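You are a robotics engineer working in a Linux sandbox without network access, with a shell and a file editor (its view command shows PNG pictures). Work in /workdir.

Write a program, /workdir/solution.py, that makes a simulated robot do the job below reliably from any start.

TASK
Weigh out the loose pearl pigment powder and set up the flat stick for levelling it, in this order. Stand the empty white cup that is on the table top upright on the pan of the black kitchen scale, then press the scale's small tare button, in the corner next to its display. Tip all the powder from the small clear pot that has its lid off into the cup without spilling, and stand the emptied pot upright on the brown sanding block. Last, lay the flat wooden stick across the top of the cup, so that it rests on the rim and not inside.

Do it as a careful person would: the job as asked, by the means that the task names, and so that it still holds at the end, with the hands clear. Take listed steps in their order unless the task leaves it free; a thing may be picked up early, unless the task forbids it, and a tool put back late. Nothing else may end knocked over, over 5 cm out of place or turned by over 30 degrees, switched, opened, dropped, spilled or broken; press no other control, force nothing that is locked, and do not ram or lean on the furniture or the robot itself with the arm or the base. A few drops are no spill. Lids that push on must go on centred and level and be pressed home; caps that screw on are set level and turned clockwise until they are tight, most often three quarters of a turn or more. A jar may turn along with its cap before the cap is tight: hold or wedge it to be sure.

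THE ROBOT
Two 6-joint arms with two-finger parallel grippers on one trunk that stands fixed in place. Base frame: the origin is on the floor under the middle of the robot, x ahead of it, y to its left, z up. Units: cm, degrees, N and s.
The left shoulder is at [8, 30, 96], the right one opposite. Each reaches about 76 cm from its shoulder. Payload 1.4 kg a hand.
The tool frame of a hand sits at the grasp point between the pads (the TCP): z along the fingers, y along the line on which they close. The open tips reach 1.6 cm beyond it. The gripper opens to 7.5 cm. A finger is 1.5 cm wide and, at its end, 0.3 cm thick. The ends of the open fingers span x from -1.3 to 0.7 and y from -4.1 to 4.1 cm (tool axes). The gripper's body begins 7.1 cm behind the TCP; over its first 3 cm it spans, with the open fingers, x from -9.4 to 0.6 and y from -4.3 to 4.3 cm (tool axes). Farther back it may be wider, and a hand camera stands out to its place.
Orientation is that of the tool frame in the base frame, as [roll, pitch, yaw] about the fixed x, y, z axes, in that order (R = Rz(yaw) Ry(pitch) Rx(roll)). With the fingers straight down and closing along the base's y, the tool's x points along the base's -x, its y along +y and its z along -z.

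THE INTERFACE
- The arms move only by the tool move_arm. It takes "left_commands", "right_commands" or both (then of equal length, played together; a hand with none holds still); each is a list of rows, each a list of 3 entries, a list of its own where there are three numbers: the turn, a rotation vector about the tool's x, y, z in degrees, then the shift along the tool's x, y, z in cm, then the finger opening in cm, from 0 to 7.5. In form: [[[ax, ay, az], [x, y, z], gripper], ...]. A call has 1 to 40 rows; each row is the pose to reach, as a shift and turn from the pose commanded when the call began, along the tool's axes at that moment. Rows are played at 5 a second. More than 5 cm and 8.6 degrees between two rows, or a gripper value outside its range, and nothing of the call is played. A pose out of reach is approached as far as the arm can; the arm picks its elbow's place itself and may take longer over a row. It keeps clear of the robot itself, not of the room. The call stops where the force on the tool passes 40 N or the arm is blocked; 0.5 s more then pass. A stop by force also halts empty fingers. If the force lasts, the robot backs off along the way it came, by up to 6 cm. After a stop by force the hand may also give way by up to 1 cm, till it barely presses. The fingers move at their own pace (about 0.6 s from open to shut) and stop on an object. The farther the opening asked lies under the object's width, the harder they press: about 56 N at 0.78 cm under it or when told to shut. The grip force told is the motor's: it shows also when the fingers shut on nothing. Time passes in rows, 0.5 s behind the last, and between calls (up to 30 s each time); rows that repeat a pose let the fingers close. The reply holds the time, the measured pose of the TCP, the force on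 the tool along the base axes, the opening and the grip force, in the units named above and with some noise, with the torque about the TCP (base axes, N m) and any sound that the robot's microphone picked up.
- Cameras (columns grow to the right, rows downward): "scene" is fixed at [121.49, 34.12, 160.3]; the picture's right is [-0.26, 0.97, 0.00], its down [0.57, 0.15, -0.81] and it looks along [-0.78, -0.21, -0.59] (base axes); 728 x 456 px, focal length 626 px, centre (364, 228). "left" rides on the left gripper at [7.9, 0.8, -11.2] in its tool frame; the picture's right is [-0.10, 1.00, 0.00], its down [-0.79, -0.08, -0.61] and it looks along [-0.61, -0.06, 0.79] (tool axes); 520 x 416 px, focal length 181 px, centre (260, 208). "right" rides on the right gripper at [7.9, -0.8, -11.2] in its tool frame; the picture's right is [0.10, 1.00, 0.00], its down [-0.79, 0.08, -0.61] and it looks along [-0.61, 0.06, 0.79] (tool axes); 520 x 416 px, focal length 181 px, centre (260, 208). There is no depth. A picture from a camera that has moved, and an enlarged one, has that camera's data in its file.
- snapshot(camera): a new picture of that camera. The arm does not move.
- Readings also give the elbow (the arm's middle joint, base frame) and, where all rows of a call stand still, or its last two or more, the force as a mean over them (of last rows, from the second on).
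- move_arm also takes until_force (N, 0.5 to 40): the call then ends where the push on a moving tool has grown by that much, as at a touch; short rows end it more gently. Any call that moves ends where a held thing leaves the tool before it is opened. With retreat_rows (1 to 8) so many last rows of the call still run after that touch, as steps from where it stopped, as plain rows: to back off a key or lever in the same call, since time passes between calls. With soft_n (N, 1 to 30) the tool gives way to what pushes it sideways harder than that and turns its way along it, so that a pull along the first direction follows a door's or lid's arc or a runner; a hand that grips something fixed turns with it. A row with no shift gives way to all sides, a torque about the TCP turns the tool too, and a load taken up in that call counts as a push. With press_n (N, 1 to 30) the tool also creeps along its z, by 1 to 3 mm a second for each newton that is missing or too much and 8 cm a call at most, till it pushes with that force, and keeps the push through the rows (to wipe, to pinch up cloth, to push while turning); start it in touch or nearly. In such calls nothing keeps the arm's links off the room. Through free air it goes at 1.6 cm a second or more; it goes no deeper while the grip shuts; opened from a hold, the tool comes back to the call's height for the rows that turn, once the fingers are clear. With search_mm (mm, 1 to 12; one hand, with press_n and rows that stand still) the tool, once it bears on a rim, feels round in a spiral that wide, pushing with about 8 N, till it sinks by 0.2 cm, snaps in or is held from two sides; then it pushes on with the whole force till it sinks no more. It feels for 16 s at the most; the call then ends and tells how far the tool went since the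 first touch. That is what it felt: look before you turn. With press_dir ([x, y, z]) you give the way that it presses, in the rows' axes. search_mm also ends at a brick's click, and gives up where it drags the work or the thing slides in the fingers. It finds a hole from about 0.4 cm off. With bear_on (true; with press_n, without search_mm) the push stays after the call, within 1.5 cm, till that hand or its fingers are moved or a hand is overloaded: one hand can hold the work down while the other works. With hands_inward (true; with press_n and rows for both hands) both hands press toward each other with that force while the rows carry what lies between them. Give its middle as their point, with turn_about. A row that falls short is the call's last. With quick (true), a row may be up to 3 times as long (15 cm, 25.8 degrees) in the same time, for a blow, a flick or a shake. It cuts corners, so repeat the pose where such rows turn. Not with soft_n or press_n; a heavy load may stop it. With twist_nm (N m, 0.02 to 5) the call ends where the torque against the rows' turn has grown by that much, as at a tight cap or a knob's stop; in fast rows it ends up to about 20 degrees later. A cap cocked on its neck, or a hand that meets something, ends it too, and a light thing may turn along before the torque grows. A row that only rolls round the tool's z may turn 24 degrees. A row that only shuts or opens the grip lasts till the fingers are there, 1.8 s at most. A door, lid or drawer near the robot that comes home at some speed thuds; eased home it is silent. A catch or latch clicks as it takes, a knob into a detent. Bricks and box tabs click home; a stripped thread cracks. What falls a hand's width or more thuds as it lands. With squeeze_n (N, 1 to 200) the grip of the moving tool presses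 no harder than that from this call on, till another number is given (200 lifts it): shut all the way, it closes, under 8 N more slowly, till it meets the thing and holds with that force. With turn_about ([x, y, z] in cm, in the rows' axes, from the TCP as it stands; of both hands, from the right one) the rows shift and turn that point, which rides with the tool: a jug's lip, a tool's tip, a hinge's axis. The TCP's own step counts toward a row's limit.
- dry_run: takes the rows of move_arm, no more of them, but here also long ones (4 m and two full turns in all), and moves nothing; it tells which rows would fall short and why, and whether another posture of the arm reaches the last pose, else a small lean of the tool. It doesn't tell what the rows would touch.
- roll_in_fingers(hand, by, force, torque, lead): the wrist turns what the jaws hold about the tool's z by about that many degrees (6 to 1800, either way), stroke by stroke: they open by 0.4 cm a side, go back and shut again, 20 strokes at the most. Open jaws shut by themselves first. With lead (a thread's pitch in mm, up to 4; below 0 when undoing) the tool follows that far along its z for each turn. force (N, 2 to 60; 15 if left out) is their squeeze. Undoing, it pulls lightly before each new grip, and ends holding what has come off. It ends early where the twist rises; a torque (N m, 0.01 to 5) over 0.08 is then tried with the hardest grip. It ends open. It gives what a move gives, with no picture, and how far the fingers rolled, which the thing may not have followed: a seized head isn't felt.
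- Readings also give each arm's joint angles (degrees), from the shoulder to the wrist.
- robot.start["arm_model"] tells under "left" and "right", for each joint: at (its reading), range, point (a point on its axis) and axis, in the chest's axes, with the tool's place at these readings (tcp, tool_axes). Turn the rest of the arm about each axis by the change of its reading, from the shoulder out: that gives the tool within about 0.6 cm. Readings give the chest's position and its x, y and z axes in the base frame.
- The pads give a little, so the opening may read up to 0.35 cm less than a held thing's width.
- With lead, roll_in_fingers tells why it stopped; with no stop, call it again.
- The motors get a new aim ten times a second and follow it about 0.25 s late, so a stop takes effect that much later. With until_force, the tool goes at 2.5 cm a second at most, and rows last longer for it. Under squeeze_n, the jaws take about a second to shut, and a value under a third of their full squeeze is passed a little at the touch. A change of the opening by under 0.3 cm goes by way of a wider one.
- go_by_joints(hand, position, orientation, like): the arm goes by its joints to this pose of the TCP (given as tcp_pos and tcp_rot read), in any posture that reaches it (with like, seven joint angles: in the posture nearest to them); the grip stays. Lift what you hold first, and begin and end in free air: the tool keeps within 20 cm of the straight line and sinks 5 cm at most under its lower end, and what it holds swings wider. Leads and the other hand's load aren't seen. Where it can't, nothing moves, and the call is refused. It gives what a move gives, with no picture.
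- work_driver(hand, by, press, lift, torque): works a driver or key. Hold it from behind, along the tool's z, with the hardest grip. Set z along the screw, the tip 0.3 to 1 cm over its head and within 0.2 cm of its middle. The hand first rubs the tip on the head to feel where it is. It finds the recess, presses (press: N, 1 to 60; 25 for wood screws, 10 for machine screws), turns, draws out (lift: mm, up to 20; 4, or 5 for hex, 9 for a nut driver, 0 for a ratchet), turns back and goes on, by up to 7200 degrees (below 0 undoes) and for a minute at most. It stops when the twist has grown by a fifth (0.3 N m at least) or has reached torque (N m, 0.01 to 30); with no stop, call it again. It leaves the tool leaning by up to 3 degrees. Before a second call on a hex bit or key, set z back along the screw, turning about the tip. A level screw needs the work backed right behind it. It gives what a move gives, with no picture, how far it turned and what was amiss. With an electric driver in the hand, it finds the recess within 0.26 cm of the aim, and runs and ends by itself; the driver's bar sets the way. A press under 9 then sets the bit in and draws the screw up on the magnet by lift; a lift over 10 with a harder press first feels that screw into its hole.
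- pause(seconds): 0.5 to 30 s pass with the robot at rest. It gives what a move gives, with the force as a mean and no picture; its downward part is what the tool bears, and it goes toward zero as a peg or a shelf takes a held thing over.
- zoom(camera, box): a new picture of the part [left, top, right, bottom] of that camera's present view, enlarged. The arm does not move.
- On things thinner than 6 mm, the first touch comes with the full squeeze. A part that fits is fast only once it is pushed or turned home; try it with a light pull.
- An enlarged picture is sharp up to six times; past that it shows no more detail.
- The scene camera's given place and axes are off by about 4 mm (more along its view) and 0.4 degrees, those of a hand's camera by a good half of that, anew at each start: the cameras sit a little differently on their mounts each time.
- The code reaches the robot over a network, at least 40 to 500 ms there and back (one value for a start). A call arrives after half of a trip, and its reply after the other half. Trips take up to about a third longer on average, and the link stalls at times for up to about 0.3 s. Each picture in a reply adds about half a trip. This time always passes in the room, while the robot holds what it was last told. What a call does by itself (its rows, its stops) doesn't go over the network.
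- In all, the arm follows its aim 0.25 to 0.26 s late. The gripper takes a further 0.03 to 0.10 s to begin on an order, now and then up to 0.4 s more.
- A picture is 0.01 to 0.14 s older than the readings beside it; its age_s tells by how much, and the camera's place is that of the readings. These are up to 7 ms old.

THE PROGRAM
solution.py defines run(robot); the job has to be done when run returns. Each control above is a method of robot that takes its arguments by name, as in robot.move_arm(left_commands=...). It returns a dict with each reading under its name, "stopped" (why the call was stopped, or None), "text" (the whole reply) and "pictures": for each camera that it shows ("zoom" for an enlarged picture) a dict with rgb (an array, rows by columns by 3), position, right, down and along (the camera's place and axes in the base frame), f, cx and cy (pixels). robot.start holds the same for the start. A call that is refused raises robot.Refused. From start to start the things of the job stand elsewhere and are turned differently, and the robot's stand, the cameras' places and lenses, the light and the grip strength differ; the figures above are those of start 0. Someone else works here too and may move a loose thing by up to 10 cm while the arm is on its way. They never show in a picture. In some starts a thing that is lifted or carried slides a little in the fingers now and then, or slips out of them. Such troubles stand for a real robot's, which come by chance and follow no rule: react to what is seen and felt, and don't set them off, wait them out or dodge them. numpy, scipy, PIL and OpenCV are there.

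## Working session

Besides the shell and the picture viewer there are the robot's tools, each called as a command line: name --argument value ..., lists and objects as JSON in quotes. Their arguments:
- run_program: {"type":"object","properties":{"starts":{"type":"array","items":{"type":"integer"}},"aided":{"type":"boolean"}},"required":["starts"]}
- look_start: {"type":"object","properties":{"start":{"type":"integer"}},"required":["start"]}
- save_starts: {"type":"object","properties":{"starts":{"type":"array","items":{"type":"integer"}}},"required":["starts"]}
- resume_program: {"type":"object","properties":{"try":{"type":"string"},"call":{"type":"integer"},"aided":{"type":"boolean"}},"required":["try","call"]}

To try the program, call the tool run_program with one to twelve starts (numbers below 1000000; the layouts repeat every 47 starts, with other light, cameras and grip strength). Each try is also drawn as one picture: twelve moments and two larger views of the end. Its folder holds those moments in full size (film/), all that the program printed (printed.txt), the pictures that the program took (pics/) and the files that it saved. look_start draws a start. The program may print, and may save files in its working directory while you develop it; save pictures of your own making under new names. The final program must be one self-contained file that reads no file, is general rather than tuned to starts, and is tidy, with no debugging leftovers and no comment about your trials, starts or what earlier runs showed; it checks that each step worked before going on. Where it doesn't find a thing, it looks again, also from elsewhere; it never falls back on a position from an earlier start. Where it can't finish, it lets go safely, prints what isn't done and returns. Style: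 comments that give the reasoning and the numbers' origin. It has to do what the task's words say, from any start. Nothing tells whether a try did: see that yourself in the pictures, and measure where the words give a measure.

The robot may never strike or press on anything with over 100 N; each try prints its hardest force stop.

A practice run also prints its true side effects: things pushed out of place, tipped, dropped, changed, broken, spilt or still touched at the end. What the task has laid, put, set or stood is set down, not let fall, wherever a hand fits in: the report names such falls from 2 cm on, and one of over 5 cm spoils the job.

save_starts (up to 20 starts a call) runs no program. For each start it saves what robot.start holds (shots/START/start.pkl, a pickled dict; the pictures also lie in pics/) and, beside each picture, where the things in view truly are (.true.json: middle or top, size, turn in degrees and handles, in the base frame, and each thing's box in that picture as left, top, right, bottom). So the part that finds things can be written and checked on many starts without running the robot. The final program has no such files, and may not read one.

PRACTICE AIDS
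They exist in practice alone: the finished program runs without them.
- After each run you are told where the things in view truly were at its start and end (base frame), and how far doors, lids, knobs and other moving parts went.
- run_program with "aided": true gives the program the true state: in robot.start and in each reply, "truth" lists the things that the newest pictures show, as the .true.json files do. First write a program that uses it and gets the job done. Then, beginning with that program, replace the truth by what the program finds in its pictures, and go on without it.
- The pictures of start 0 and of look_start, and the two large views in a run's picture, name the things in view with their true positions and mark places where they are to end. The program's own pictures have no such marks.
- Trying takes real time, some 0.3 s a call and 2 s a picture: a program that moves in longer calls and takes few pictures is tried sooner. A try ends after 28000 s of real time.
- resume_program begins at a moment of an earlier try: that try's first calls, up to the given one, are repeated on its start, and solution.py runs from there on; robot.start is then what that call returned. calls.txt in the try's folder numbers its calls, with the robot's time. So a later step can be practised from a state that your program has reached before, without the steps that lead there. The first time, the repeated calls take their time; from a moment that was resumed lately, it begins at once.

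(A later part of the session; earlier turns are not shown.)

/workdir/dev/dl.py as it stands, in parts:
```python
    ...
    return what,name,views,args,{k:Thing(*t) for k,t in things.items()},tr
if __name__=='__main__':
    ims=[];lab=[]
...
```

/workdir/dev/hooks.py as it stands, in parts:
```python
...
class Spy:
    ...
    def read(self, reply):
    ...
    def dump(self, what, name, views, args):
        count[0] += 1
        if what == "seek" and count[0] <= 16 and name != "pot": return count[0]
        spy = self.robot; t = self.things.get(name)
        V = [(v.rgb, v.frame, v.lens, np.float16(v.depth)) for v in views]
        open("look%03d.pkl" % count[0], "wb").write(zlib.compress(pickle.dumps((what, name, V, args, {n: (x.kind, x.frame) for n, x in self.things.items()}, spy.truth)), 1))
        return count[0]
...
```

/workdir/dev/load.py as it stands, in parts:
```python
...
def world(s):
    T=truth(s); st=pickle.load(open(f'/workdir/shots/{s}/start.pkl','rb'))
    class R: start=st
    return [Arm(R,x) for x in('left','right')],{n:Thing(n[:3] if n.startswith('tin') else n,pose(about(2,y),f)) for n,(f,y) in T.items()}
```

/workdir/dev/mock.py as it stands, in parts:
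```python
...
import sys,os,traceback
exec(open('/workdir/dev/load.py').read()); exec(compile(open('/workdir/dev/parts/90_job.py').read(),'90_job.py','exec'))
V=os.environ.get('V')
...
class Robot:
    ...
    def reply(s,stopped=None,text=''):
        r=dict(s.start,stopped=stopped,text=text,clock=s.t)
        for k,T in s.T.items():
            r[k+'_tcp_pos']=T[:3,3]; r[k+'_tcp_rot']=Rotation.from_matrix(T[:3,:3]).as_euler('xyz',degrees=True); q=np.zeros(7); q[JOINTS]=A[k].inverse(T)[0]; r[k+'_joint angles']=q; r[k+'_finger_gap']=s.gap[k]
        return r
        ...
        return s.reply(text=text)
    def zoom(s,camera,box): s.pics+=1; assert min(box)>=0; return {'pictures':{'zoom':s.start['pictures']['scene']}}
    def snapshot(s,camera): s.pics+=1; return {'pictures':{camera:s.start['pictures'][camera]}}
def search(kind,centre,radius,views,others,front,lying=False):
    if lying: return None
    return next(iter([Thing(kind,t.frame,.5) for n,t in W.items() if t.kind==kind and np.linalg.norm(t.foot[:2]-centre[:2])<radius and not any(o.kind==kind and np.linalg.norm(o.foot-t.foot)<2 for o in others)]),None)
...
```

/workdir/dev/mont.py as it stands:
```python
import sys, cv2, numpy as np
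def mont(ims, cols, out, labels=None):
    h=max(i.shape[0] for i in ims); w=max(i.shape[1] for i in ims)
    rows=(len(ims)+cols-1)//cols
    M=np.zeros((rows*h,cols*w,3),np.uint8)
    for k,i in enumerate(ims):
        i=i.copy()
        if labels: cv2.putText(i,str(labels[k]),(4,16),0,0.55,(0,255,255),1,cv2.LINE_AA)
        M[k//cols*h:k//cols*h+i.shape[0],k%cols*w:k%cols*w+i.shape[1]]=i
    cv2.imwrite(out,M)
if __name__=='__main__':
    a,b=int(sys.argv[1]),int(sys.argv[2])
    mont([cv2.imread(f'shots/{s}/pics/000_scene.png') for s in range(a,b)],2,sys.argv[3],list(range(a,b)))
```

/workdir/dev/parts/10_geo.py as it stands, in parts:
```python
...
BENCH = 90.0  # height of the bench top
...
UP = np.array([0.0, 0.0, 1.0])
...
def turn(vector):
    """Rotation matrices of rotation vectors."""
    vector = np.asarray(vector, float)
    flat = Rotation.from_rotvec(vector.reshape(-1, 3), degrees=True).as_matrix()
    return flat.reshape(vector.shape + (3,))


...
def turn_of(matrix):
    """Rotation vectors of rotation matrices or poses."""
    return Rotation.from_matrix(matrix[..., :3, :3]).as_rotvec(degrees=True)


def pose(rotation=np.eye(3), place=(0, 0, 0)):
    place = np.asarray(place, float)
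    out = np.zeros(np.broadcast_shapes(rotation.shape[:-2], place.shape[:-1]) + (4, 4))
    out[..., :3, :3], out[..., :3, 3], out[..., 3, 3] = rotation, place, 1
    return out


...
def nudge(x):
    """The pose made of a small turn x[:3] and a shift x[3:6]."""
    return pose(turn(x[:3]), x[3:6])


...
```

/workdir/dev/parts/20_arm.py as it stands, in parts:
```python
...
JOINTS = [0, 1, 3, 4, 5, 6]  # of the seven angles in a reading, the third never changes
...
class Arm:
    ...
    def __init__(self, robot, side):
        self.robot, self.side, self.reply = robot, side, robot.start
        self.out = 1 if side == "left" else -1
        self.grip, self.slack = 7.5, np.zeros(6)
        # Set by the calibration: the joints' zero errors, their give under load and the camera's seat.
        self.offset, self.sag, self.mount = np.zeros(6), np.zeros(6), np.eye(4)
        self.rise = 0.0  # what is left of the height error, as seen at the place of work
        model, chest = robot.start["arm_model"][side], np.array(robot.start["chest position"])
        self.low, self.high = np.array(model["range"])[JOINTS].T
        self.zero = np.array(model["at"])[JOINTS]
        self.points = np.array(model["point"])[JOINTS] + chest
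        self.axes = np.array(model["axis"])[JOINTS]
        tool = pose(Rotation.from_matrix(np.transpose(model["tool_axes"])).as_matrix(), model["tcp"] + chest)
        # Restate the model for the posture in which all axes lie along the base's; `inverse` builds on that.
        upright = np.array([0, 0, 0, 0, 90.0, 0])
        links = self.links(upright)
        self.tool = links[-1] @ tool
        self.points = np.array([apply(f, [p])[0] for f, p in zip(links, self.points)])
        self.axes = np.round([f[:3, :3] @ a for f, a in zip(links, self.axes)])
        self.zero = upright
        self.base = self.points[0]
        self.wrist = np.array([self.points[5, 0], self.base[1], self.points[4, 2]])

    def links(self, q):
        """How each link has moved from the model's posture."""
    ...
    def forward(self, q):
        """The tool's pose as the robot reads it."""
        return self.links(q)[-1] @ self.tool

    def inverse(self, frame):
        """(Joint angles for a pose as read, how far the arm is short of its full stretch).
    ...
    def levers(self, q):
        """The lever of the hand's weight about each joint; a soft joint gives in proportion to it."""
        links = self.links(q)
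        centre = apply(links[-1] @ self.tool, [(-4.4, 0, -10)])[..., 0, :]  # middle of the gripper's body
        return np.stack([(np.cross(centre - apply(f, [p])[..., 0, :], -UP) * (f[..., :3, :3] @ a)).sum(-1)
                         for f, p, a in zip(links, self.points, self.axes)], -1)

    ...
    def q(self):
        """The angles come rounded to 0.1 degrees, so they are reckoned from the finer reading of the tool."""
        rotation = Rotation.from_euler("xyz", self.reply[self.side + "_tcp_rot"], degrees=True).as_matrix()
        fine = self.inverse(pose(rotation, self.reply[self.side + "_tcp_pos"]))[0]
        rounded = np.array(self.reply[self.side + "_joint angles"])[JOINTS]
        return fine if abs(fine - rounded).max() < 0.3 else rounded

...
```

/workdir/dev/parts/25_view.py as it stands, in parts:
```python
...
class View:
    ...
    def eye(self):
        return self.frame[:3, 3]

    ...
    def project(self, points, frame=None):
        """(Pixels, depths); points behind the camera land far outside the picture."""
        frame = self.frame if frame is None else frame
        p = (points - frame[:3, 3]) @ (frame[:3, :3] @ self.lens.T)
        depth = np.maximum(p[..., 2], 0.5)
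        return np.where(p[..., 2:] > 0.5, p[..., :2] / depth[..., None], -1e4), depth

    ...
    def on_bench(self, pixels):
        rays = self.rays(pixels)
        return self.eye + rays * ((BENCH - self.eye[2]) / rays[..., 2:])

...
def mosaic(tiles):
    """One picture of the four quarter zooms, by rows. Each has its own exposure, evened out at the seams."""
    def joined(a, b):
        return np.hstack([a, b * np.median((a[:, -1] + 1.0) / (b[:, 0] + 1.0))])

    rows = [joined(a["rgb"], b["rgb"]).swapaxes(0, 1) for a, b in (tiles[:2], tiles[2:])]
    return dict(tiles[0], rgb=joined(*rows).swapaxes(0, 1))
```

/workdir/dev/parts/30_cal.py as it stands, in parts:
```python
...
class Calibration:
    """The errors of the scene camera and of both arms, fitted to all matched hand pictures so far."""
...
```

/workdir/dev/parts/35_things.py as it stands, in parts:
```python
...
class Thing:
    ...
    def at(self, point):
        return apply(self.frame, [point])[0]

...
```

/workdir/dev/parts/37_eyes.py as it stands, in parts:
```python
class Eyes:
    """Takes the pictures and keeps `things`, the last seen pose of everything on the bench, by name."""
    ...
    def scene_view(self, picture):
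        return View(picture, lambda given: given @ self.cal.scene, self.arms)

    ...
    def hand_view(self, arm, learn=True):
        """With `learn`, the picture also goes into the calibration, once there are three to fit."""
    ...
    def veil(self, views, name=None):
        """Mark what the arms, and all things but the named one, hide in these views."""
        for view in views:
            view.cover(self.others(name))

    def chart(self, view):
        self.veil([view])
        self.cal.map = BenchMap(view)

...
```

```bash
cd /workdir && cat > dev/t20.py <<'E'
# offline replay of the calibration: python3 dev/t20.py RUN...
exec(open('/workdir/dev/load.py').read())
from PIL import Image
import os
def pic(f):
    d=json.load(open(f[:-4]+'.json')); d['rgb']=np.array(Image.open(f).convert('RGB')); return d
def setup(run):
    s=int(run.split('start')[1]); arms,W=world(s); st=arms[0].reply
    seats={}
    for a in arms:
        p=st['pictures'][a.side]; given=pose(Rotation.from_matrix(np.transpose([p[k] for k in('right','down','along')])).as_matrix(),p['position'])
        seats[a.side]=np.linalg.inv(a.forward(a.q))@given
    def setq(a,q):
        f=a.forward(q); a.reply=dict(a.reply); a.reply[a.side+'_tcp_pos']=f[:3,3]; a.reply[a.side+'_tcp_rot']=Rotation.from_matrix(f[:3,:3]).as_euler('xyz',degrees=True)
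        J=np.zeros(7); J[JOINTS]=q; a.reply[a.side+'_joint angles']=J
    def park(a): setq(a,np.array([75.0*a.out*a.axes[0,2],-25,95,70,90,0]))
    files=sorted(glob.glob(f'/workdir/runs/{run}/pics/*.png')); files=[f for f in files if '/000_' not in f]
    P=[pic(f) for f in files[:4]]
    class R:
        start=st
        def snapshot(self,camera): return {'pictures':{camera:self.p}}
    r=R(); eyes=Eyes(r,arms); eyes.things.update({k.replace('L',' 1').replace('R',' 2'):t for k,t in W.items()})
    for a in arms: park(a)
    whole=eyes.scene_view(mosaic(P))
    def load(f):
        p=pic(f); a=arms['right' in f.split('/')[-1]]
        for b in arms: park(b)
        given=pose(Rotation.from_matrix(np.transpose([p[k] for k in('right','down','along')])).as_matrix(),p['position'])
        setq(a,a.inverse(given@np.linalg.inv(seats[a.side]))[0]); r.p=p; return a
    return arms,W,eyes,whole,[f for f in files[4:] if 'zoom' not in f],load,[f for f in files[4:]]
def true_scene(whole,W,eyes):
    """scene correction that puts the things where they truly are"""
    rows=[]
    for n,t in W.items():
        if n in('lid',): continue
        eyes.veil([whole],n.replace('L',' 1').replace('R',' 2'))
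        f=search(t.kind,t.foot,4,[whole],[o for k,o in W.items() if k!=n],30)
        if f and f.score>.2: rows.append((t.at(t.size[2]*.6*UP),whole.project(f.at(t.size[2]*.6*UP))[0]))
    X,p=map(np.array,zip(*rows))
    fit=least_squares(lambda x:np.r_[(whole.project(X,whole.given@nudge(x))[0]-p).ravel()/.6,x/Calibration.SCENE],np.zeros(6))
    return fit.x
if __name__=='__main__':
  for run in sys.argv[1:]:
    arms,W,eyes,whole,files,load,allf=setup(run)
    ts=true_scene(whole,W,eyes); eyes.chart(whole)
    nz=next(i for i,f in enumerate(allf) if 'zoom' in f)-1
    for f in files[:nz]: eyes.hand_view(load(f))
    c=eyes.cal; print(run,'cam',whole.eye,'n',len(c.records)); print(' scene true',ts,' est',c.x[:6]*c.spread[:6])
    for k in(0,1): x=c.x[6+18*k:24+18*k]; print('  off',x[:6],'sag',x[6:12],'mount',x[12:])
    G=np.array([[40,30,90],[40,-30,90],[75,10,90],[55,0,90.]]); pix=whole.project(G,whole.given@nudge(ts))[0]; whole.frame=whole.given@c.scene
    print('  world err',(whole.on_bench(pix)-G)[:,:2].tolist().__class__(np.round((whole.on_bench(pix)-G)[:,:2],1).tolist()))
    pickle.dump((ts,c.map.source,[{**{k:v for k,v in r.items() if k not in('arm','view')},'side':r['arm'].side,'lens':r['view'].lens} for r in c.records]),open(f'/tmp/cal_{run}.pkl','wb'))
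E
(timeout 560 python3 dev/t20.py 025_start89 025_start75 025_start76 025_start77 025_start78 > /tmp/a.txt 2>&1 &  timeout 560 python3 dev/t20.py 025_start79 025_start83 025_start87 025_start90 > /tmp/b.txt 2>&1; wait); cat /tmp/a.txt /tmp/b.txt
```

```text
025_start89 cam [ -0.23  67.14 196.87] n 14
 scene true [-0.07  0.04 -0.52 -0.42  0.48  0.32]  est [-0.19  1.5   1.2  -3.23 -0.94 -0.03]
  off [ 3.64 -2.64 -0.5  -1.26 -0.04 -1.35] sag [-0.    1.45  0.46  0.62  1.32 -0.  ] mount [ 0.08 -0.38 -0.15 -0.05  1.19 -0.63]
  off [-3.97  0.78 -2.39  1.26 -0.34 -1.4 ] sag [-0.    1.03 -0.5   0.21  1.69  0.  ] mount [-0.13 -0.22 -0.19 -0.26 -0.62 -0.94]
  world err [[1.6, -1.0], [-0.8, -1.4], [1.1, -2.5], [0.5, -1.8]]
025_start75 cam [ 47.09  67.37 168.63] n 13
 scene true [ 0.24 -0.02 -0.11  0.04  0.7  -0.35]  est [ 0.04 -0.47 -0.61  0.56  0.72 -0.16]
  off [-1.82  0.31  0.62  0.22 -0.03  0.97] sag [-0.    0.55  0.37  0.18  2.1  -0.  ] mount [ 1.11  0.43  0.24 -0.02  0.05  0.85]
  off [-0.09 -1.77  0.79 -0.84 -0.61  0.69] sag [-0.    0.43  1.28  0.92  0.79  0.  ] mount [-0.14  0.24  0.22  0.09  0.09 -0.51]
  world err [[-0.1, 0.2], [0.6, 0.6], [-0.0, 0.7], [0.2, 0.6]]
025_start76 cam [ 74.67  53.67 176.61] n 14
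 scene true [ 0.01 -0.29  0.16 -0.25  0.22  0.38]  est [-0.01 -0.12  0.03 -0.49  0.23 -0.01]
  off [-0.19 -0.95 -0.01  0.25 -0.   -0.02] sag [-0.    0.98  0.52  0.61  1.55 -0.  ] mount [ 0.03  0.47  0.47 -0.28  0.18  0.76]
  off [ 0.14 -0.38 -0.6   0.22 -0.1   0.16] sag [-0.    0.85 -0.13  0.02  1.92  0.  ] mount [ 0.13 -0.1  -0.08  0.09 -0.45 -0.74]
  world err [[-0.1, 0.2], [-0.1, 0.0], [0.0, 0.2], [-0.0, 0.1]]
025_start77 cam [ 99.2  -35.87 177.09] n 14
 scene true [-0.25  0.05  0.24 -0.07 -0.72  0.07]  est [-0.12  0.02 -0.11 -0.21 -0.58 -0.13]
  off [-0.89  0.15 -0.19  0.65 -0.18  0.17] sag [-0.    0.55  0.08  0.58  1.87 -0.  ] mount [-0.14  0.27  0.04  0.4  -0.39 -1.  ]
  off [ 1.22 -0.32 -1.01  0.37  0.44 -1.09] sag [ 0.    0.84 -0.14  0.43  2.24 -0.  ] mount [-0.21 -0.26 -0.37  0.23 -0.97 -1.43]
  world err [[-0.5, 0.1], [-0.0, -0.2], [-0.2, 0.1], [-0.2, -0.0]]
025_start78 cam [ 96.94  -9.94 180.58] n 14
 scene true [-0.12 -0.28 -0.27  0.22  0.03 -0.32]  est [-0.05  0.01  0.08 -0.06 -0.5  -0.19]
  off [ 1.43 -0.89  0.72  0.62  0.82 -0.13] sag [-0.    0.76  0.82  0.39  1.57 -0.  ] mount [ 0.04 -0.33 -0.06 -0.55 -0.11 -0.13]
  off [-0.25  0.08 -0.05  1.05 -0.09  1.33] sag [0.   0.62 0.03 0.03 1.19 0.  ] mount [ 0.83 -0.61 -0.65  0.91 -0.2  -0.06]
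  world err [[-0.5, 0.3], [-1.0, 0.2], [-0.5, -0.0], [-0.7, 0.1]]
025_start79 cam [ 18.31  50.94 181.25] n 12
 scene true [ 0.51  0.22 -0.27 -0.07  0.25 -0.97]  est [ 0.44  0.79  0.93  0.04 -0.23 -0.58]
  off [ 1.84 -1.52  1.1  -0.25  0.    1.11] sag [ 0.    0.48  1.07  0.74  2.07 -0.  ] mount [-0.21  0.42  0.11  0.3  -0.06 -1.12]
  off [-2.63  0.15  0.47  1.29 -0.39 -1.24] sag [ 0.    0.41  0.38  0.42  1.99 -0.  ] mount [-0.34 -0.44 -0.41 -0.1  -0.25 -1.49]
  world err [[-0.0, -0.7], [-1.4, -0.5], [-0.5, -1.5], [-0.7, -1.0]]
025_start83 cam [116.58 -29.55 150.57] n 12
 scene true [-0.18 -0.21  0.44 -0.12 -0.11 -0.99]  est [-0.09 -1.47 -0.52  3.06 -0.17 -0.97]
  off [-1.84  1.48 -0.98  0.84  0.53 -0.37] sag [ 0.    0.45 -0.44  0.34  2.17  0.  ] mount [ 0.24 -0.37 -0.23 -0.05 -0.16 -0.49]
  off [ 3.2  -1.62  0.19 -1.16  0.05  0.31] sag [0.   0.72 0.51 0.71 0.51 0.  ] mount [ 0.52  0.19 -0.02  0.57  2.37 -0.98]
  world err [[-0.6, 1.1], [1.3, 0.9], [0.1, 2.0], [0.4, 1.4]]
025_start87 cam [ 58.09  52.59 172.47] n 14
 scene true [-0.02  0.13  0.18 -0.07  0.72 -0.66]  est [-0.18  0.25 -0.06  0.18  0.37 -1.09]
  off [ 0.03 -0.14 -0.4   0.64  0.5   0.52] sag [ 0.    0.94  0.18  0.76  2.2  -0.  ] mount [ 0.15  0.39  0.38 -0.35  0.72  0.62]
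  off [ 2.07 -0.83 -0.81  0.45  1.12  1.01] sag [0.   0.86 0.26 0.66 1.91 0.  ] mount [ 0.15 -0.26 -0.07 -0.06 -0.54 -1.52]
  world err [[-0.6, 0.2], [-0.4, 0.1], [-0.4, 0.3], [-0.4, 0.2]]
025_start90 cam [ 43.37  67.87 177.98] n 12
 scene true [0.23 0.11 0.61 0.03 0.32 0.16]  est [-0.04  1.33  1.61 -2.88 -0.9   0.11]
  off [ 2.76 -2.5   0.48 -1.35  0.19 -0.19] sag [ 0.    1.13  1.06  0.81  1.64 -0.  ] mount [ 0.34 -0.17 -0.24  0.36 -0.25 -0.83]
  off [-2.82  0.22 -1.01  0.56 -0.26 -0.07] sag [ 0.    1.02 -0.12  0.72  0.82 -0.  ] mount [-0.55 -0.41 -0.02 -0.89 -0.35 -1.52]
  world err [[1.3, -0.7], [-0.3, -0.8], [0.9, -1.6], [0.6, -1.1]]
```

save_starts --starts '[60,64,81,85]'

```text
shots/60: start.pkl, pics/000_scene.true.json, pics/000_right.true.json, pics/000_left.true.json
shots/64: start.pkl, pics/000_scene.true.json, pics/000_right.true.json, pics/000_left.true.json
shots/81: start.pkl, pics/000_scene.true.json, pics/000_right.true.json, pics/000_left.true.json
shots/85: start.pkl, pics/000_scene.true.json, pics/000_right.true.json, pics/000_left.true.json
```

```bash
cd /workdir && cat > dev/t21.py <<'E'
exec(open('/workdir/dev/load.py').read())
def data(run):
    ts,source,R=pickle.load(open(f'/tmp/cal_{run}.pkl','rb')); s=int(run.split('start')[1]); arms,W=world(s); A={a.side:a for a in arms}
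    scene=source@nudge(ts)
    for r in R:
        rays=r['rays']@scene[:3,:3].T; X=scene[:3,3]+rays*((BENCH-scene[2,3])/rays[:,2:]); a=A[r['side']]; tool=a.forward(r['q'])
        def proj(F): p=(X-F[:3,3])@(F[:3,:3]@r['lens'].T); return p[:,:2]/p[:,2:]
        fit=least_squares(lambda x:(proj(tool@nudge(x)@r['seat'])-r['pixels']).ravel(),np.zeros(6)); r['err']=fit.x; r['rms']=fit.fun.std(); r['tool']=tool; r['arm']=a
    return arms,ts,source,R
if __name__=='__main__':
  for run in sys.argv[1:]:
    arms,ts,source,R=data(run); print(run,arms[0].reply['chest position'],arms[0].reply['chest axes'])
    for r in R: T=r['tool'][:3,:3]; print(' ',r['side'][0],np.round(r['q']).astype(int),'rot tool',r['err'][:3],'pos tool',r['err'][3:],'| pos base',T@r['err'][3:],len(r['pixels']),'%.2f'%r['rms'])
E
python3 dev/t21.py 025_start89 025_start90 025_start76
```

```text
025_start89 [0.03, 0.0, 96.0] [[1.0, 0.0, 0.0], [0.0, 1.0, 0.0], [0.0, 0.0, 1.0]]
  l [24 11 59 80 90 -1] rot tool [-0.09 -4.97  3.88] pos tool [-0.62 -0.61 -1.27] | pos base [-0.33 -0.52  1.41] 26 0.19
  l [23 25 47 75 64 35] rot tool [ 2.4  -3.69  6.26] pos tool [ 0.38 -0.86 -0.84] | pos base [-0.61 -0.24  1.08] 32 0.19
  l [28 36 44 45 86 82] rot tool [ 4.54 -0.95  4.46] pos tool [ 0.73 -0.77 -1.81] | pos base [-1.33 -0.08  1.62] 25 0.11
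  l [ 26   7  69  78  66 -49] rot tool [-3.42 -2.72  6.  ] pos tool [-1.56 -0.31 -0.81] | pos base [-0.3  -0.88  1.52] 24 0.12
  l [ 19   7  68  77 115  58] rot tool [ 4.17 -2.22  2.1 ] pos tool [ 0.04 -0.2  -1.7 ] | pos base [-0.82 -0.6   1.38] 41 0.12
  l [ 24  26  47  81 116 -31] rot tool [-2.08 -3.77  1.71] pos tool [-0.5  -0.08 -1.44] | pos base [-0.5  -0.79  1.21] 47 0.16
  l [ 29  37  44  48  94 -78] rot tool [-4.48 -0.78  3.71] pos tool [-1.14  0.93 -1.93] | pos base [-1.13 -0.59  2.06] 35 0.16
  r [26 11 58 80 90  1] rot tool [-0.85  2.59 -3.86] pos tool [ 0.44 -0.55 -0.06] | pos base [-0.13 -0.67 -0.17] 34 0.17
  r [ 27  25  47  76 116 -35] rot tool [-2.48  1.4  -5.06] pos tool [ 0.4  -0.28  0.29] | pos base [ 0.15 -0.53 -0.14] 45 0.23
  r [ 21  35  47  43  94 -82] rot tool [-2.94 -0.7  -4.38] pos tool [0.15 0.3  0.61] | pos base [ 0.35 -0.03 -0.61] 36 0.20
  r [ 24  11  61  77 113  58] rot tool [ 1.53  2.31 -5.24] pos tool [ 0.45 -0.6   0.2 ] | pos base [-0.49 -0.24 -0.56] 37 0.16
  r [ 34  10  62  77  70 -49] rot tool [-2.42  0.87 -2.92] pos tool [ 0.7  -0.52 -0.31] | pos base [ 0.48 -0.8  -0.04] 14 0.16
  r [28 25 48 72 65 38] rot tool [ 0.8   2.25 -3.08] pos tool [ 0.18 -0.76 -0.1 ] | pos base [-0.16 -0.63 -0.45] 24 0.16
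  r [23 34 48 40 87 86] rot tool [ 2.84  1.12 -4.19] pos tool [ 0.01 -1.22  0.53] | pos base [-0.17 -0.12 -1.31] 35 0.15
025_start90 [0.01, -0.01, 96.0] [[1.0, 0.0, 0.0], [0.0, 1.0, 0.0], [0.0, 0.0, 1.0]]
  l [16 11 58 80 89 -1] rot tool [-0.41 -4.27  0.64] pos tool [-0.13 -0.26 -0.78] | pos base [-0.35 -0.16  0.74] 51 0.19
  l [16 25 47 75 65 35] rot tool [ 1.6  -3.34  2.47] pos tool [ 0.58 -0.56 -0.57] | pos base [-0.7  -0.29  0.64] 63 0.18
  l [21 36 45 45 86 82] rot tool [ 3.81 -0.69  0.96] pos tool [ 0.83 -0.74 -1.56] | pos base [-1.19 -0.4   1.44] 49 0.13
  l [ 19   7  68  77  64 -53] rot tool [-3.18 -1.76  2.68] pos tool [-0.59 -0.15 -0.48] | pos base [-0.2  -0.24  0.71] 59 0.16
  l [ 12   7  67  78 114  53] rot tool [ 3.47 -2.37 -0.93] pos tool [ 0.02 -0.07 -1.09] | pos base [-0.52 -0.4   0.87] 53 0.13
  l [ 18  26  47  79 115 -34] rot tool [-2.45 -3.08 -1.36] pos tool [ 0.02  0.01 -0.95] | pos base [-0.51 -0.24  0.77] 71 0.19
  l [ 23  37  44  48  94 -81] rot tool [-4.03 -0.2   0.33] pos tool [-0.53  0.59 -1.5 ] | pos base [-0.87 -0.21  1.44] 83 0.14
  r [35 11 58 81 89  0] rot tool [-0.1   1.66  0.41] pos tool [ 0.54 -0.29 -0.35] | pos base [-0.36 -0.61  0.03] 44 0.20
  r [ 35  25  48  75 116 -35] rot tool [-1.42  1.03 -0.5 ] pos tool [ 0.59 -0.23 -0.11] | pos base [-0.14 -0.61  0.09] 63 0.27
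  r [ 30  35  46  44  95 -82] rot tool [-2.03 -0.4  -0.31] pos tool [0.49 0.37 0.07] | pos base [ 0.03 -0.48 -0.38] 66 0.21
  r [ 32  11  61  79 113  54] rot tool [ 0.77  1.15 -0.62] pos tool [ 0.43 -0.39 -0.15] | pos base [-0.55 -0.15 -0.2 ] 81 0.19
  r [36 25 49 73 65 35] rot tool [0.91 1.36 0.8 ] pos tool [ 0.32 -0.46 -0.39] | pos base [-0.28 -0.62 -0.06] 30 0.17
025_start76 [0.01, -0.0, 96.01] [[1.0, 0.0, 0.0], [0.0, 1.0, 0.0], [0.0, 0.0, 1.0]]
  l [27 10 59 80 88  0] rot tool [-0.19  0.74 -0.12] pos tool [0.19 0.01 0.26] | pos base [-0.02  0.02 -0.32] 37 0.14
  l [27 25 47 75 65 35] rot tool [-0.87  0.66 -0.26] pos tool [0.05 0.2  0.25] | pos base [ 0.02  0.   -0.32] 49 0.20
  l [32 36 45 45 85 82] rot tool [-1.38  0.04  0.14] pos tool [-0.26  0.6   0.34] | pos base [ 0.14  0.27 -0.67] 36 0.12
  l [ 31  12  60  79  69 -54] rot tool [ 0.44  0.59 -0.19] pos tool [-0.01 -0.37  0.27] | pos base [-0.31 -0.17 -0.29] 44 0.14
  l [ 22  12  58  80 111  54] rot tool [-0.38  0.68  0.4 ] pos tool [0.12 0.16 0.21] | pos base [-0.04  0.09 -0.27] 47 0.16
  l [ 28  26  47  74 116 -35] rot tool [0.3  0.48 0.19] pos tool [ 0.01 -0.34  0.3 ] | pos base [-0.02 -0.13 -0.44] 46 0.15
  l [ 33  36  45  43  94 -82] rot tool [0.92 0.07 0.16] pos tool [-0.03 -0.59  0.32] | pos base [-0.09 -0.05 -0.66] 67 0.13
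  r [27 10 60 80 89  0] rot tool [-0.02  0.5   0.71] pos tool [ 0.14  0.09 -0.27] | pos base [-0.26 -0.04  0.17] 24 0.23
  r [ 28  25  47  76 116 -35] rot tool [-0.44  0.19  0.49] pos tool [ 0.23  0.07 -0.12] | pos base [-0.23 -0.13 -0.  ] 44 0.24
  r [ 22  36  46  44  95 -82] rot tool [-0.57 -0.33  0.21] pos tool [ 0.04  0.17 -0.08] | pos base [-0.15 -0.07 -0.09] 52 0.16
  r [ 24  12  60  80 112  53] rot tool [-0.17  0.5   0.29] pos tool [ 0.29  0.06 -0.3 ] | pos base [-0.32  0.25  0.1 ] 57 0.21
  r [ 33  11  60  80  69 -54] rot tool [-0.18  0.07  0.72] pos tool [ 0.36  0.16 -0.21] | pos base [-0.16 -0.42 -0.05] 24 0.17
  r [27 26 46 75 64 34] rot tool [0.3  0.3  0.48] pos tool [ 0.27  0.12 -0.06] | pos base [-0.29  0.08  0.06] 13 0.23
  r [22 35 48 42 86 81] rot tool [0.36 0.35 0.1 ] pos tool [ 0.28 -0.15 -0.12] | pos base [-0.29  0.15 -0.08] 44 0.20
```

```bash
cd /workdir && L=$(ls runs | grep -E '^0(17|18|19|23|24)_' | sort -t t -k3,3 -u | tr '\n' ' '); echo $L | wc -w; echo $L | tr ' ' '\n' | OMP_NUM_THREADS=1 OPENBLAS_NUM_THREADS=1 xargs -P2 -n1 sh -c 'timeout 200 python3 dev/t20.py $0 > /tmp/o_$0.txt 2>&1'; grep -h "cam\|world err\|Error" /tmp/o_*.txt | paste - - | cut -c1-150
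```

```text
29
017_start12 cam [ 72.48 -41.84 177.69] n 13	  world err [[-0.8, 0.9], [0.5, 0.7], [-0.2, 1.6], [-0.1, 1.1]]
017_start14 cam [ -4.05  67.22 202.34] n 14	  world err [[-0.2, 0.5], [0.1, 0.4], [-0.0, 0.6], [-0.0, 0.5]]
017_start19 cam [105.67 -77.45 179.02] n 13	  world err [[-0.0, -0.3], [-0.1, -0.3], [-0.1, -0.2], [-0.1, -0.3]]
017_start22 cam [ 44.15 -84.45 166.16] n 14	  world err [[0.3, 1.2], [1.7, 0.7], [1.1, 1.9], [1.2, 1.3]]
017_start24 cam [103.9  -13.61 182.81] n 13	  world err [[-0.5, 0.5], [0.4, 0.2], [-0.0, 0.8], [0.0, 0.5]]
017_start3 cam [ 40.73  62.93 181.63] n 14	  world err [[0.4, -0.7], [-0.2, -0.2], [0.3, -1.0], [0.1, -0.7]]
017_start33 cam [ -6.93  57.41 191.88] n 14	  world err [[1.1, -0.3], [0.1, -0.9], [1.0, -1.0], [0.7, -0.8]]
017_start41 cam [ 62.94 -75.91 168.48] n 14	  world err [[0.0, -0.4], [-1.0, -0.5], [-0.3, -1.0], [-0.5, -0.7]]
017_start46 cam [120.65 -53.16 210.45] n 13	  world err [[-0.6, 1.5], [1.3, 1.0], [0.2, 2.3], [0.4, 1.6]]
017_start8 cam [ 91.71 -89.65 176.79] n 12	  world err [[0.2, -0.4], [-0.9, -0.4], [0.1, -1.1], [-0.2, -0.6]]
017_start9 cam [104.63   3.95 173.54] n 14	  world err [[-1.2, 0.5], [-1.1, 0.1], [-0.9, 0.3], [-1.0, 0.2]]
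018_start11 cam [ 76.9  -46.74 172.96] n 13	  world err [[-0.4, 1.0], [1.0, 0.5], [0.2, 1.6], [0.3, 1.0]]
018_start4 cam [ 73.93 -47.58 176.52] n 14	  world err [[-0.5, 0.7], [-0.3, -0.1], [-0.0, 0.3], [-0.2, 0.3]]
018_start6 cam [  3.4   39.62 181.24] n 13	  world err [[0.3, 0.7], [1.4, 0.9], [0.4, 1.5], [0.7, 1.1]]
019_start0 cam [121.49  34.12 160.3 ] n 13	  world err [[0.7, -0.2], [0.1, -0.4], [0.7, -0.6], [0.5, -0.5]]
019_start1 cam [ 20.27  54.93 168.35] n 13	  world err [[-0.3, -0.0], [-0.3, -0.2], [-0.4, -0.0], [-0.3, -0.1]]
019_start2 cam [ 80.35 -40.16 180.14] n 14	  world err [[-1.0, 0.0], [-0.5, -0.1], [-0.8, 0.2], [-0.7, 0.1]]
019_start7 cam [ 98.58 -28.9  171.  ] n 13	  world err [[-0.6, 0.3], [0.0, 0.0], [-0.2, 0.6], [-0.2, 0.3]]
023_start60 cam [ 92.52  63.64 170.  ] n 13	  world err [[-0.4, -0.2], [-1.1, -0.3], [-0.5, -0.8], [-0.7, -0.5]]
023_start64 cam [ 71.17 -48.38 171.21] n 13	  world err [[-1.0, 0.3], [-0.4, -0.1], [-0.6, 0.5], [-0.6, 0.2]]
023_start81 cam [ 12.39  40.37 177.76] n 14	  world err [[-1.0, -0.0], [-1.2, 0.0], [-1.1, -0.1], [-1.1, -0.0]]
023_start85 cam [ 96.52  49.35 173.7 ] n 13	  world err [[0.1, 0.2], [-0.2, -0.1], [0.2, -0.2], [0.0, -0.1]]
024_start15 cam [ -4.23  43.42 183.06] n 13	  world err [[0.1, 0.2], [-0.2, 0.2], [-0.1, 0.1], [-0.1, 0.1]]
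024_start16 cam [ 96.6  -37.28 170.65] n 12	  world err [[-1.4, 0.8], [-0.7, 0.5], [-1.0, 0.9], [-1.0, 0.7]]
024_start18 cam [103.79  -2.16 178.  ] n 14	  world err [[-0.2, 0.0], [-0.9, -0.2], [-0.3, -0.5], [-0.5, -0.3]]
024_start20 cam [150.39 -16.08 169.33] n 14	  world err [[-0.7, 0.3], [-0.3, -0.1], [-0.1, 0.1], [-0.3, 0.0]]
024_start25 cam [ 92.01 -22.28 181.12] n 13	  world err [[-1.1, 0.3], [-0.9, -0.0], [-0.8, 0.2], [-0.9, 0.2]]
024_start26 cam [105.57 -29.09 162.89] n 11	  world err [[0.7, -0.6], [-0.2, -0.6], [0.3, -1.0], [0.2, -0.8]]
```

```bash
cd /workdir && ls /tmp/cal_*.pkl | wc -l; cat > dev/t22.py <<'E'
exec(open('/workdir/dev/t21.py').read().split("if __name__")[0])
runs=[f[9:-4] for f in sorted(glob.glob('/tmp/cal_*.pkl'))]
D=[]
for run in runs:
    arms,ts,source,R=data(run)
    for a in arms:
        rs=[r for r in R if r['arm'] is a]
        if len(rs)<6: continue
        Q=np.array([r['q'] for r in rs]); T=np.array([r['tool']@nudge(r['err']) for r in rs])
        dq=a.inverse(T)[0]-Q
        D.append((run,a.side,Q,dq,a.levers(Q)))
pickle.dump(D,open('/tmp/dq.pkl','wb'))
M=np.array([d[3].mean(0) for d in D]); S=np.array([d[1]=='left' for d in D])
print('mean L',M[S].mean(0),'mean R',M[~S].mean(0)); print('std',M.std(0)); print(np.corrcoef(M[S].T)); print(np.corrcoef(M[~S].T))
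print('within',np.concatenate([d[3]-d[3].mean(0) for d in D]).std(0))
for side in('left','right'):
    F=[d for d in D if d[1]==side and len(d[2])==7]
    print(side,len(F))
    for k in range(7): print(np.round(np.mean([d[2][k] for d in F],0)),np.mean([d[4][k] for d in F],0),'dq',np.mean([d[3][k]-d[3].mean(0) for d in F],0),'sd',np.std([d[3][k]-d[3].mean(0) for d in F],0))
print(arms[0].axes,arms[1].axes,arms[0].points)
E
python3 dev/t22.py
```

```text
37
mean L [-0.01  0.61 -0.51  0.97  0.41 -0.34] mean R [ 0.1   0.16 -0.4   0.9   0.04  0.02]
std [0.74 2.5  3.19 2.98 1.36 2.24]
[[ 1.   -0.5   0.48 -0.59  0.66 -0.16]
 [-0.5   1.   -0.99  0.97  0.   -0.08]
 [ 0.48 -0.99  1.   -0.97 -0.04  0.07]
 [-0.59  0.97 -0.97  1.   -0.02  0.03]
 [ 0.66  0.   -0.04 -0.02  1.    0.26]
 [-0.16 -0.08  0.07  0.03  0.26  1.  ]]
[[ 1.   -0.58  0.55 -0.6   0.73  0.08]
 [-0.58  1.   -0.99  0.97 -0.09 -0.27]
 [ 0.55 -0.99  1.   -0.98  0.05  0.28]
 [-0.6   0.97 -0.98  1.   -0.04 -0.19]
 [ 0.73 -0.09  0.05 -0.04  1.    0.31]
 [ 0.08 -0.27  0.28 -0.19  0.31  1.  ]]
within [0.33 0.75 1.62 1.03 0.3  0.34]
left 34
[21. 11. 59. 80. 89. -0.] [ 0.   32.85 27.87  7.01  0.09  0.  ] dq [-0.05 -0.18  0.26 -0.21  0.05  0.12] sd [0.17 0.5  1.18 0.72 0.13 0.17]
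[21. 26. 46. 76. 65. 35.] [ 0.   39.92 28.55  7.11  2.4   0.  ] dq [ 0.09  0.21 -0.43  0.28  0.3  -0.01] sd [0.19 0.68 1.33 0.86 0.17 0.2 ]
[26. 36. 45. 44. 85. 82.] [ 0.   50.2  34.69 11.46  0.3   0.  ] dq [-0.14  0.4  -0.72  0.61 -0.04 -0.22] sd [0.3  0.89 2.05 1.25 0.26 0.31]
[ 25.  11.  60.  79.  68. -53.] [ 0.   33.18 27.95  6.62  2.16  0.  ] dq [ 0.16 -0.29  0.5  -0.22  0.26  0.06] sd [0.44 0.82 1.65 0.83 0.33 0.44]
[ 16.  11.  60.  79. 111.  54.] [ 0.   32.94 28.    6.87 -2.05  0.  ] dq [ 0.09 -0.31  0.48 -0.45 -0.31 -0.05] sd [0.38 0.63 1.49 1.09 0.24 0.36]
[ 22.  26.  46.  75. 115. -35.] [ 0.   40.21 28.65  7.25 -2.38 -0.  ] dq [-0.08 -0.04  0.12 -0.22 -0.19  0.11] sd [0.17 0.46 0.95 0.65 0.15 0.17]
[ 27.  36.  45.  44.  94. -82.] [ 0.   50.21 34.75 11.6  -0.25 -0.  ] dq [-0.08  0.21 -0.21  0.21 -0.07 -0.03] sd [0.21 0.84 1.9  1.21 0.25 0.25]
right 17
[27. 11. 59. 80. 89. -0.] [ 0.   32.72 27.88  6.98  0.08 -0.  ] dq [-0.06 -0.13  0.15 -0.12  0.13  0.16] sd [0.21 0.6  1.32 0.76 0.11 0.18]
[ 28.  25.  47.  76. 116. -35.] [ 0.   39.81 28.6   7.1  -2.45 -0.  ] dq [-0.08 -0.1   0.17 -0.23 -0.15  0.09] sd [0.2  0.38 0.8  0.59 0.17 0.2 ]
[ 23.  35.  46.  43.  95. -82.] [ 0.   50.   34.83 11.49 -0.3  -0.  ] dq [ 0.07 -0.16  0.32 -0.13 -0.19 -0.09] sd [0.35 1.06 2.28 1.28 0.28 0.36]
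[ 24.  12.  60.  78. 111.  54.] [ 0.   33.46 28.13  6.68 -2.11  0.  ] dq [ 0.22  0.03 -0.04 -0.03 -0.12  0.17] sd [0.45 0.69 1.6  1.14 0.21 0.44]
[ 33.  11.  60.  79.  69. -53.] [ 0.   33.14 28.1   6.79  2.09 -0.  ] dq [-0.41 -0.19  0.6  -0.37  0.05 -0.17] sd [0.48 0.66 1.41 0.75 0.3  0.52]
[27. 26. 47. 74. 64. 35.] [ 0.   40.26 28.88  7.35  2.43  0.  ] dq [ 0.13  0.12 -0.22  0.07  0.33 -0.01] sd [0.14 0.61 1.22 0.91 0.13 0.13]
[22. 35. 47. 42. 85. 82.] [ 0.   50.13 35.02 11.65  0.29  0.  ] dq [ 0.13  0.43 -0.98  0.8  -0.04 -0.14] sd [0.4  0.94 2.05 1.23 0.36 0.33]
[[ 0.  0. -1.]
 [-0.  1. -0.]
 [-0.  1. -0.]
 [-0.  1. -0.]
 [-1.  0.  0.]
 [-0. -0. -1.]] [[ 0.  0.  1.]
 [ 0.  1.  0.]
 [ 0.  1. -0.]
 [ 0.  1.  0.]
 [ 1. -0.  0.]
 [-0.  0.  1.]] [[  6.01  29.99  91.91]
 [  8.01  29.99  96.  ]
 [  8.01  29.99 122.4 ]
 [  2.    29.99 146.89]
 [ -1.95  29.99 154.3 ]
 [  2.    29.99 157.82]]
```

```bash
cd /workdir && cat > dev/t23.py <<'E'
exec(open('/workdir/dev/t21.py').read().split("if __name__")[0])
runs=[f[9:-4] for f in sorted(glob.glob('/tmp/cal_*.pkl'))]
ALL=[(run,)+data(run) for run in runs]
def linear(run,arms,ts,source,R,feat):
    """linearised about the found poses: residual r = W*(pixels) as function of the scene error and tool error"""
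    out=[]
    for r in R:
        def res(x):
            scene=source@nudge(ts+x[:6]); rays=r['rays']@scene[:3,:3].T; X=scene[:3,3]+rays*((BENCH-scene[2,3])/rays[:,2:])
            F=r['tool']@nudge(r['err'])@nudge(x[6:12])@r['seat']@nudge(x[12:]); p=(X-F[:3,3])@(F[:3,:3]@r['lens'].T)
            return r['weights']@(p[:,:2]/p[:,2:]-r['pixels']).ravel()
        b=res(np.zeros(18)); r['b']=b; r['J']=np.transpose([(res(d)-b)/.01 for d in .01*np.eye(18)])
for a in ALL: linear(*a,None)
pickle.dump([(run,ts,[{k:(v if k!='arm' else v) for k,v in r.items() if k in('q','err','b','J','tool','side')} for r in R],[(a.points,a.axes,a.tool,a.wrist) for a in arms]) for run,arms,ts,source,R in ALL],open('/tmp/lin.pkl','wb'))
E
python3 dev/t23.py; cat > dev/t24.py <<'E'
exec(open('/workdir/dev/load.py').read())
L=pickle.load(open('/tmp/lin.pkl','rb'))
def six(M): return np.concatenate([turn_of(M),M[...,:3,3]],-1)
def arms_of(run): return world(int(run.split('start')[1]))[0]
SC=np.array([.1,.1,.1,.15,.15,.25]); MOUNT=np.array([.25]*3+[.2,.2,.3])
def fit(item,model,prior,scene_prior=SC,centre_true=True):
    run,ts,R,_=item; arms=arms_of(run); n=len(prior)
    G=[(a,[r for r in R if r['side']==a.side]) for a in arms]
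    G=[(a,np.array([r['q'] for r in rs]),np.linalg.inv([r['tool']@nudge(r['err']) for r in rs]),np.array([r['J'] for r in rs]),np.array([r['b'] for r in rs])) for a,rs in G]
    sp=np.r_[scene_prior,prior,MOUNT,prior,MOUNT]
    def res(z):
        x=z*sp; out=[]
        for k,(a,Q,Ti,J,b) in enumerate(G):
            p=x[6+k*(n+6):6+(k+1)*(n+6)]; e=six(Ti@model(a,Q,p[:n]))
            v=np.c_[np.tile(x[:6]-(0 if centre_true else ts),(len(Q),1)),e,np.tile(p[n:],(len(Q),1))]
            out.append((b+(J@v[...,None])[...,0]).ravel())
        return np.concatenate(out+[z])
    f=least_squares(res,np.zeros(len(sp)),ftol=1e-4); m=len(f.fun)-len(sp)
    return (f.fun[:m]**2).sum(),(f.fun[m:]**2).sum(),m,f.x*sp,2*f.cost+np.linalg.slogdet(f.jac.T@f.jac)[1]
SAG=[0.001,0.012,0.012,0.03,0.03,0.01]
def mA(a,Q,p): return a.forward(Q+p[:6]+p[6:12]*a.levers(Q))
def mB(a,Q,p):
    T=a.forward(Q+p[:6]+p[6:12]*a.levers(Q)); return pose(turn(p[12:15])@T[:,:3,:3],T[:,:3,3])
def mC(a,Q,p):
    T=a.forward(Q+p[:6]+p[6:12]*a.levers(Q)); return pose(T[:,:3,:3]@turn(p[12:15]),T[:,:3,3])
def mD(a,Q,p):
    T=a.forward(Q+p[:6]+p[6:12]*a.levers(Q)); W=a.links(Q)[3][:,:3,:3]; return pose(turn(W@p[12:15])@T[:,:3,:3],T[:,:3,3])
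def mE(a,Q,p):  # joint errors that turn the hand but hardly shift it
    T=a.forward(Q+p[:6]+p[6:12]*a.levers(Q)); return pose(a.forward(Q+p[:6]+p[12:18]+p[6:12]*a.levers(Q))[:,:3,:3],T[:,:3,3])
if __name__=='__main__':
  for name,m,pr in [('old',mA,[.6,.6,.8,3,3,3]+SAG),('wide',mA,[1,3,3,3,2,3]+SAG),('base',mB,[.5,.5,.5,.7,.7,.7]+SAG+[2.5]*3),('tool',mC,[.5,.5,.5,.7,.7,.7]+SAG+[2.5]*3),('link',mD,[.5,.5,.5,.7,.7,.7]+SAG+[2.5]*3),('rot',mE,[.5,.5,.5,.7,.7,.7]+SAG+[1.5]*6)]:
    F=[fit(i,m,np.array(pr)) for i in L[::2]]
    print(name,'chi/n %.2f prior %.1f evidence %.1f'%(sum(f[0] for f in F)/sum(f[2] for f in F),np.mean([f[1] for f in F]),np.mean([f[4] for f in F])),flush=True)
E
OMP_NUM_THREADS=1 timeout 570 python3 dev/t24.py
```

```text
old chi/n 1.02 prior 47.2 evidence 247.8
wide chi/n 0.96 prior 31.5 evidence 237.5
base chi/n 0.78 prior 52.2 evidence 244.5
tool chi/n 1.10 prior 71.0 evidence 282.9
link chi/n 0.85 prior 50.0 evidence 245.8
rot chi/n 0.87 prior 37.7 evidence 233.9
```

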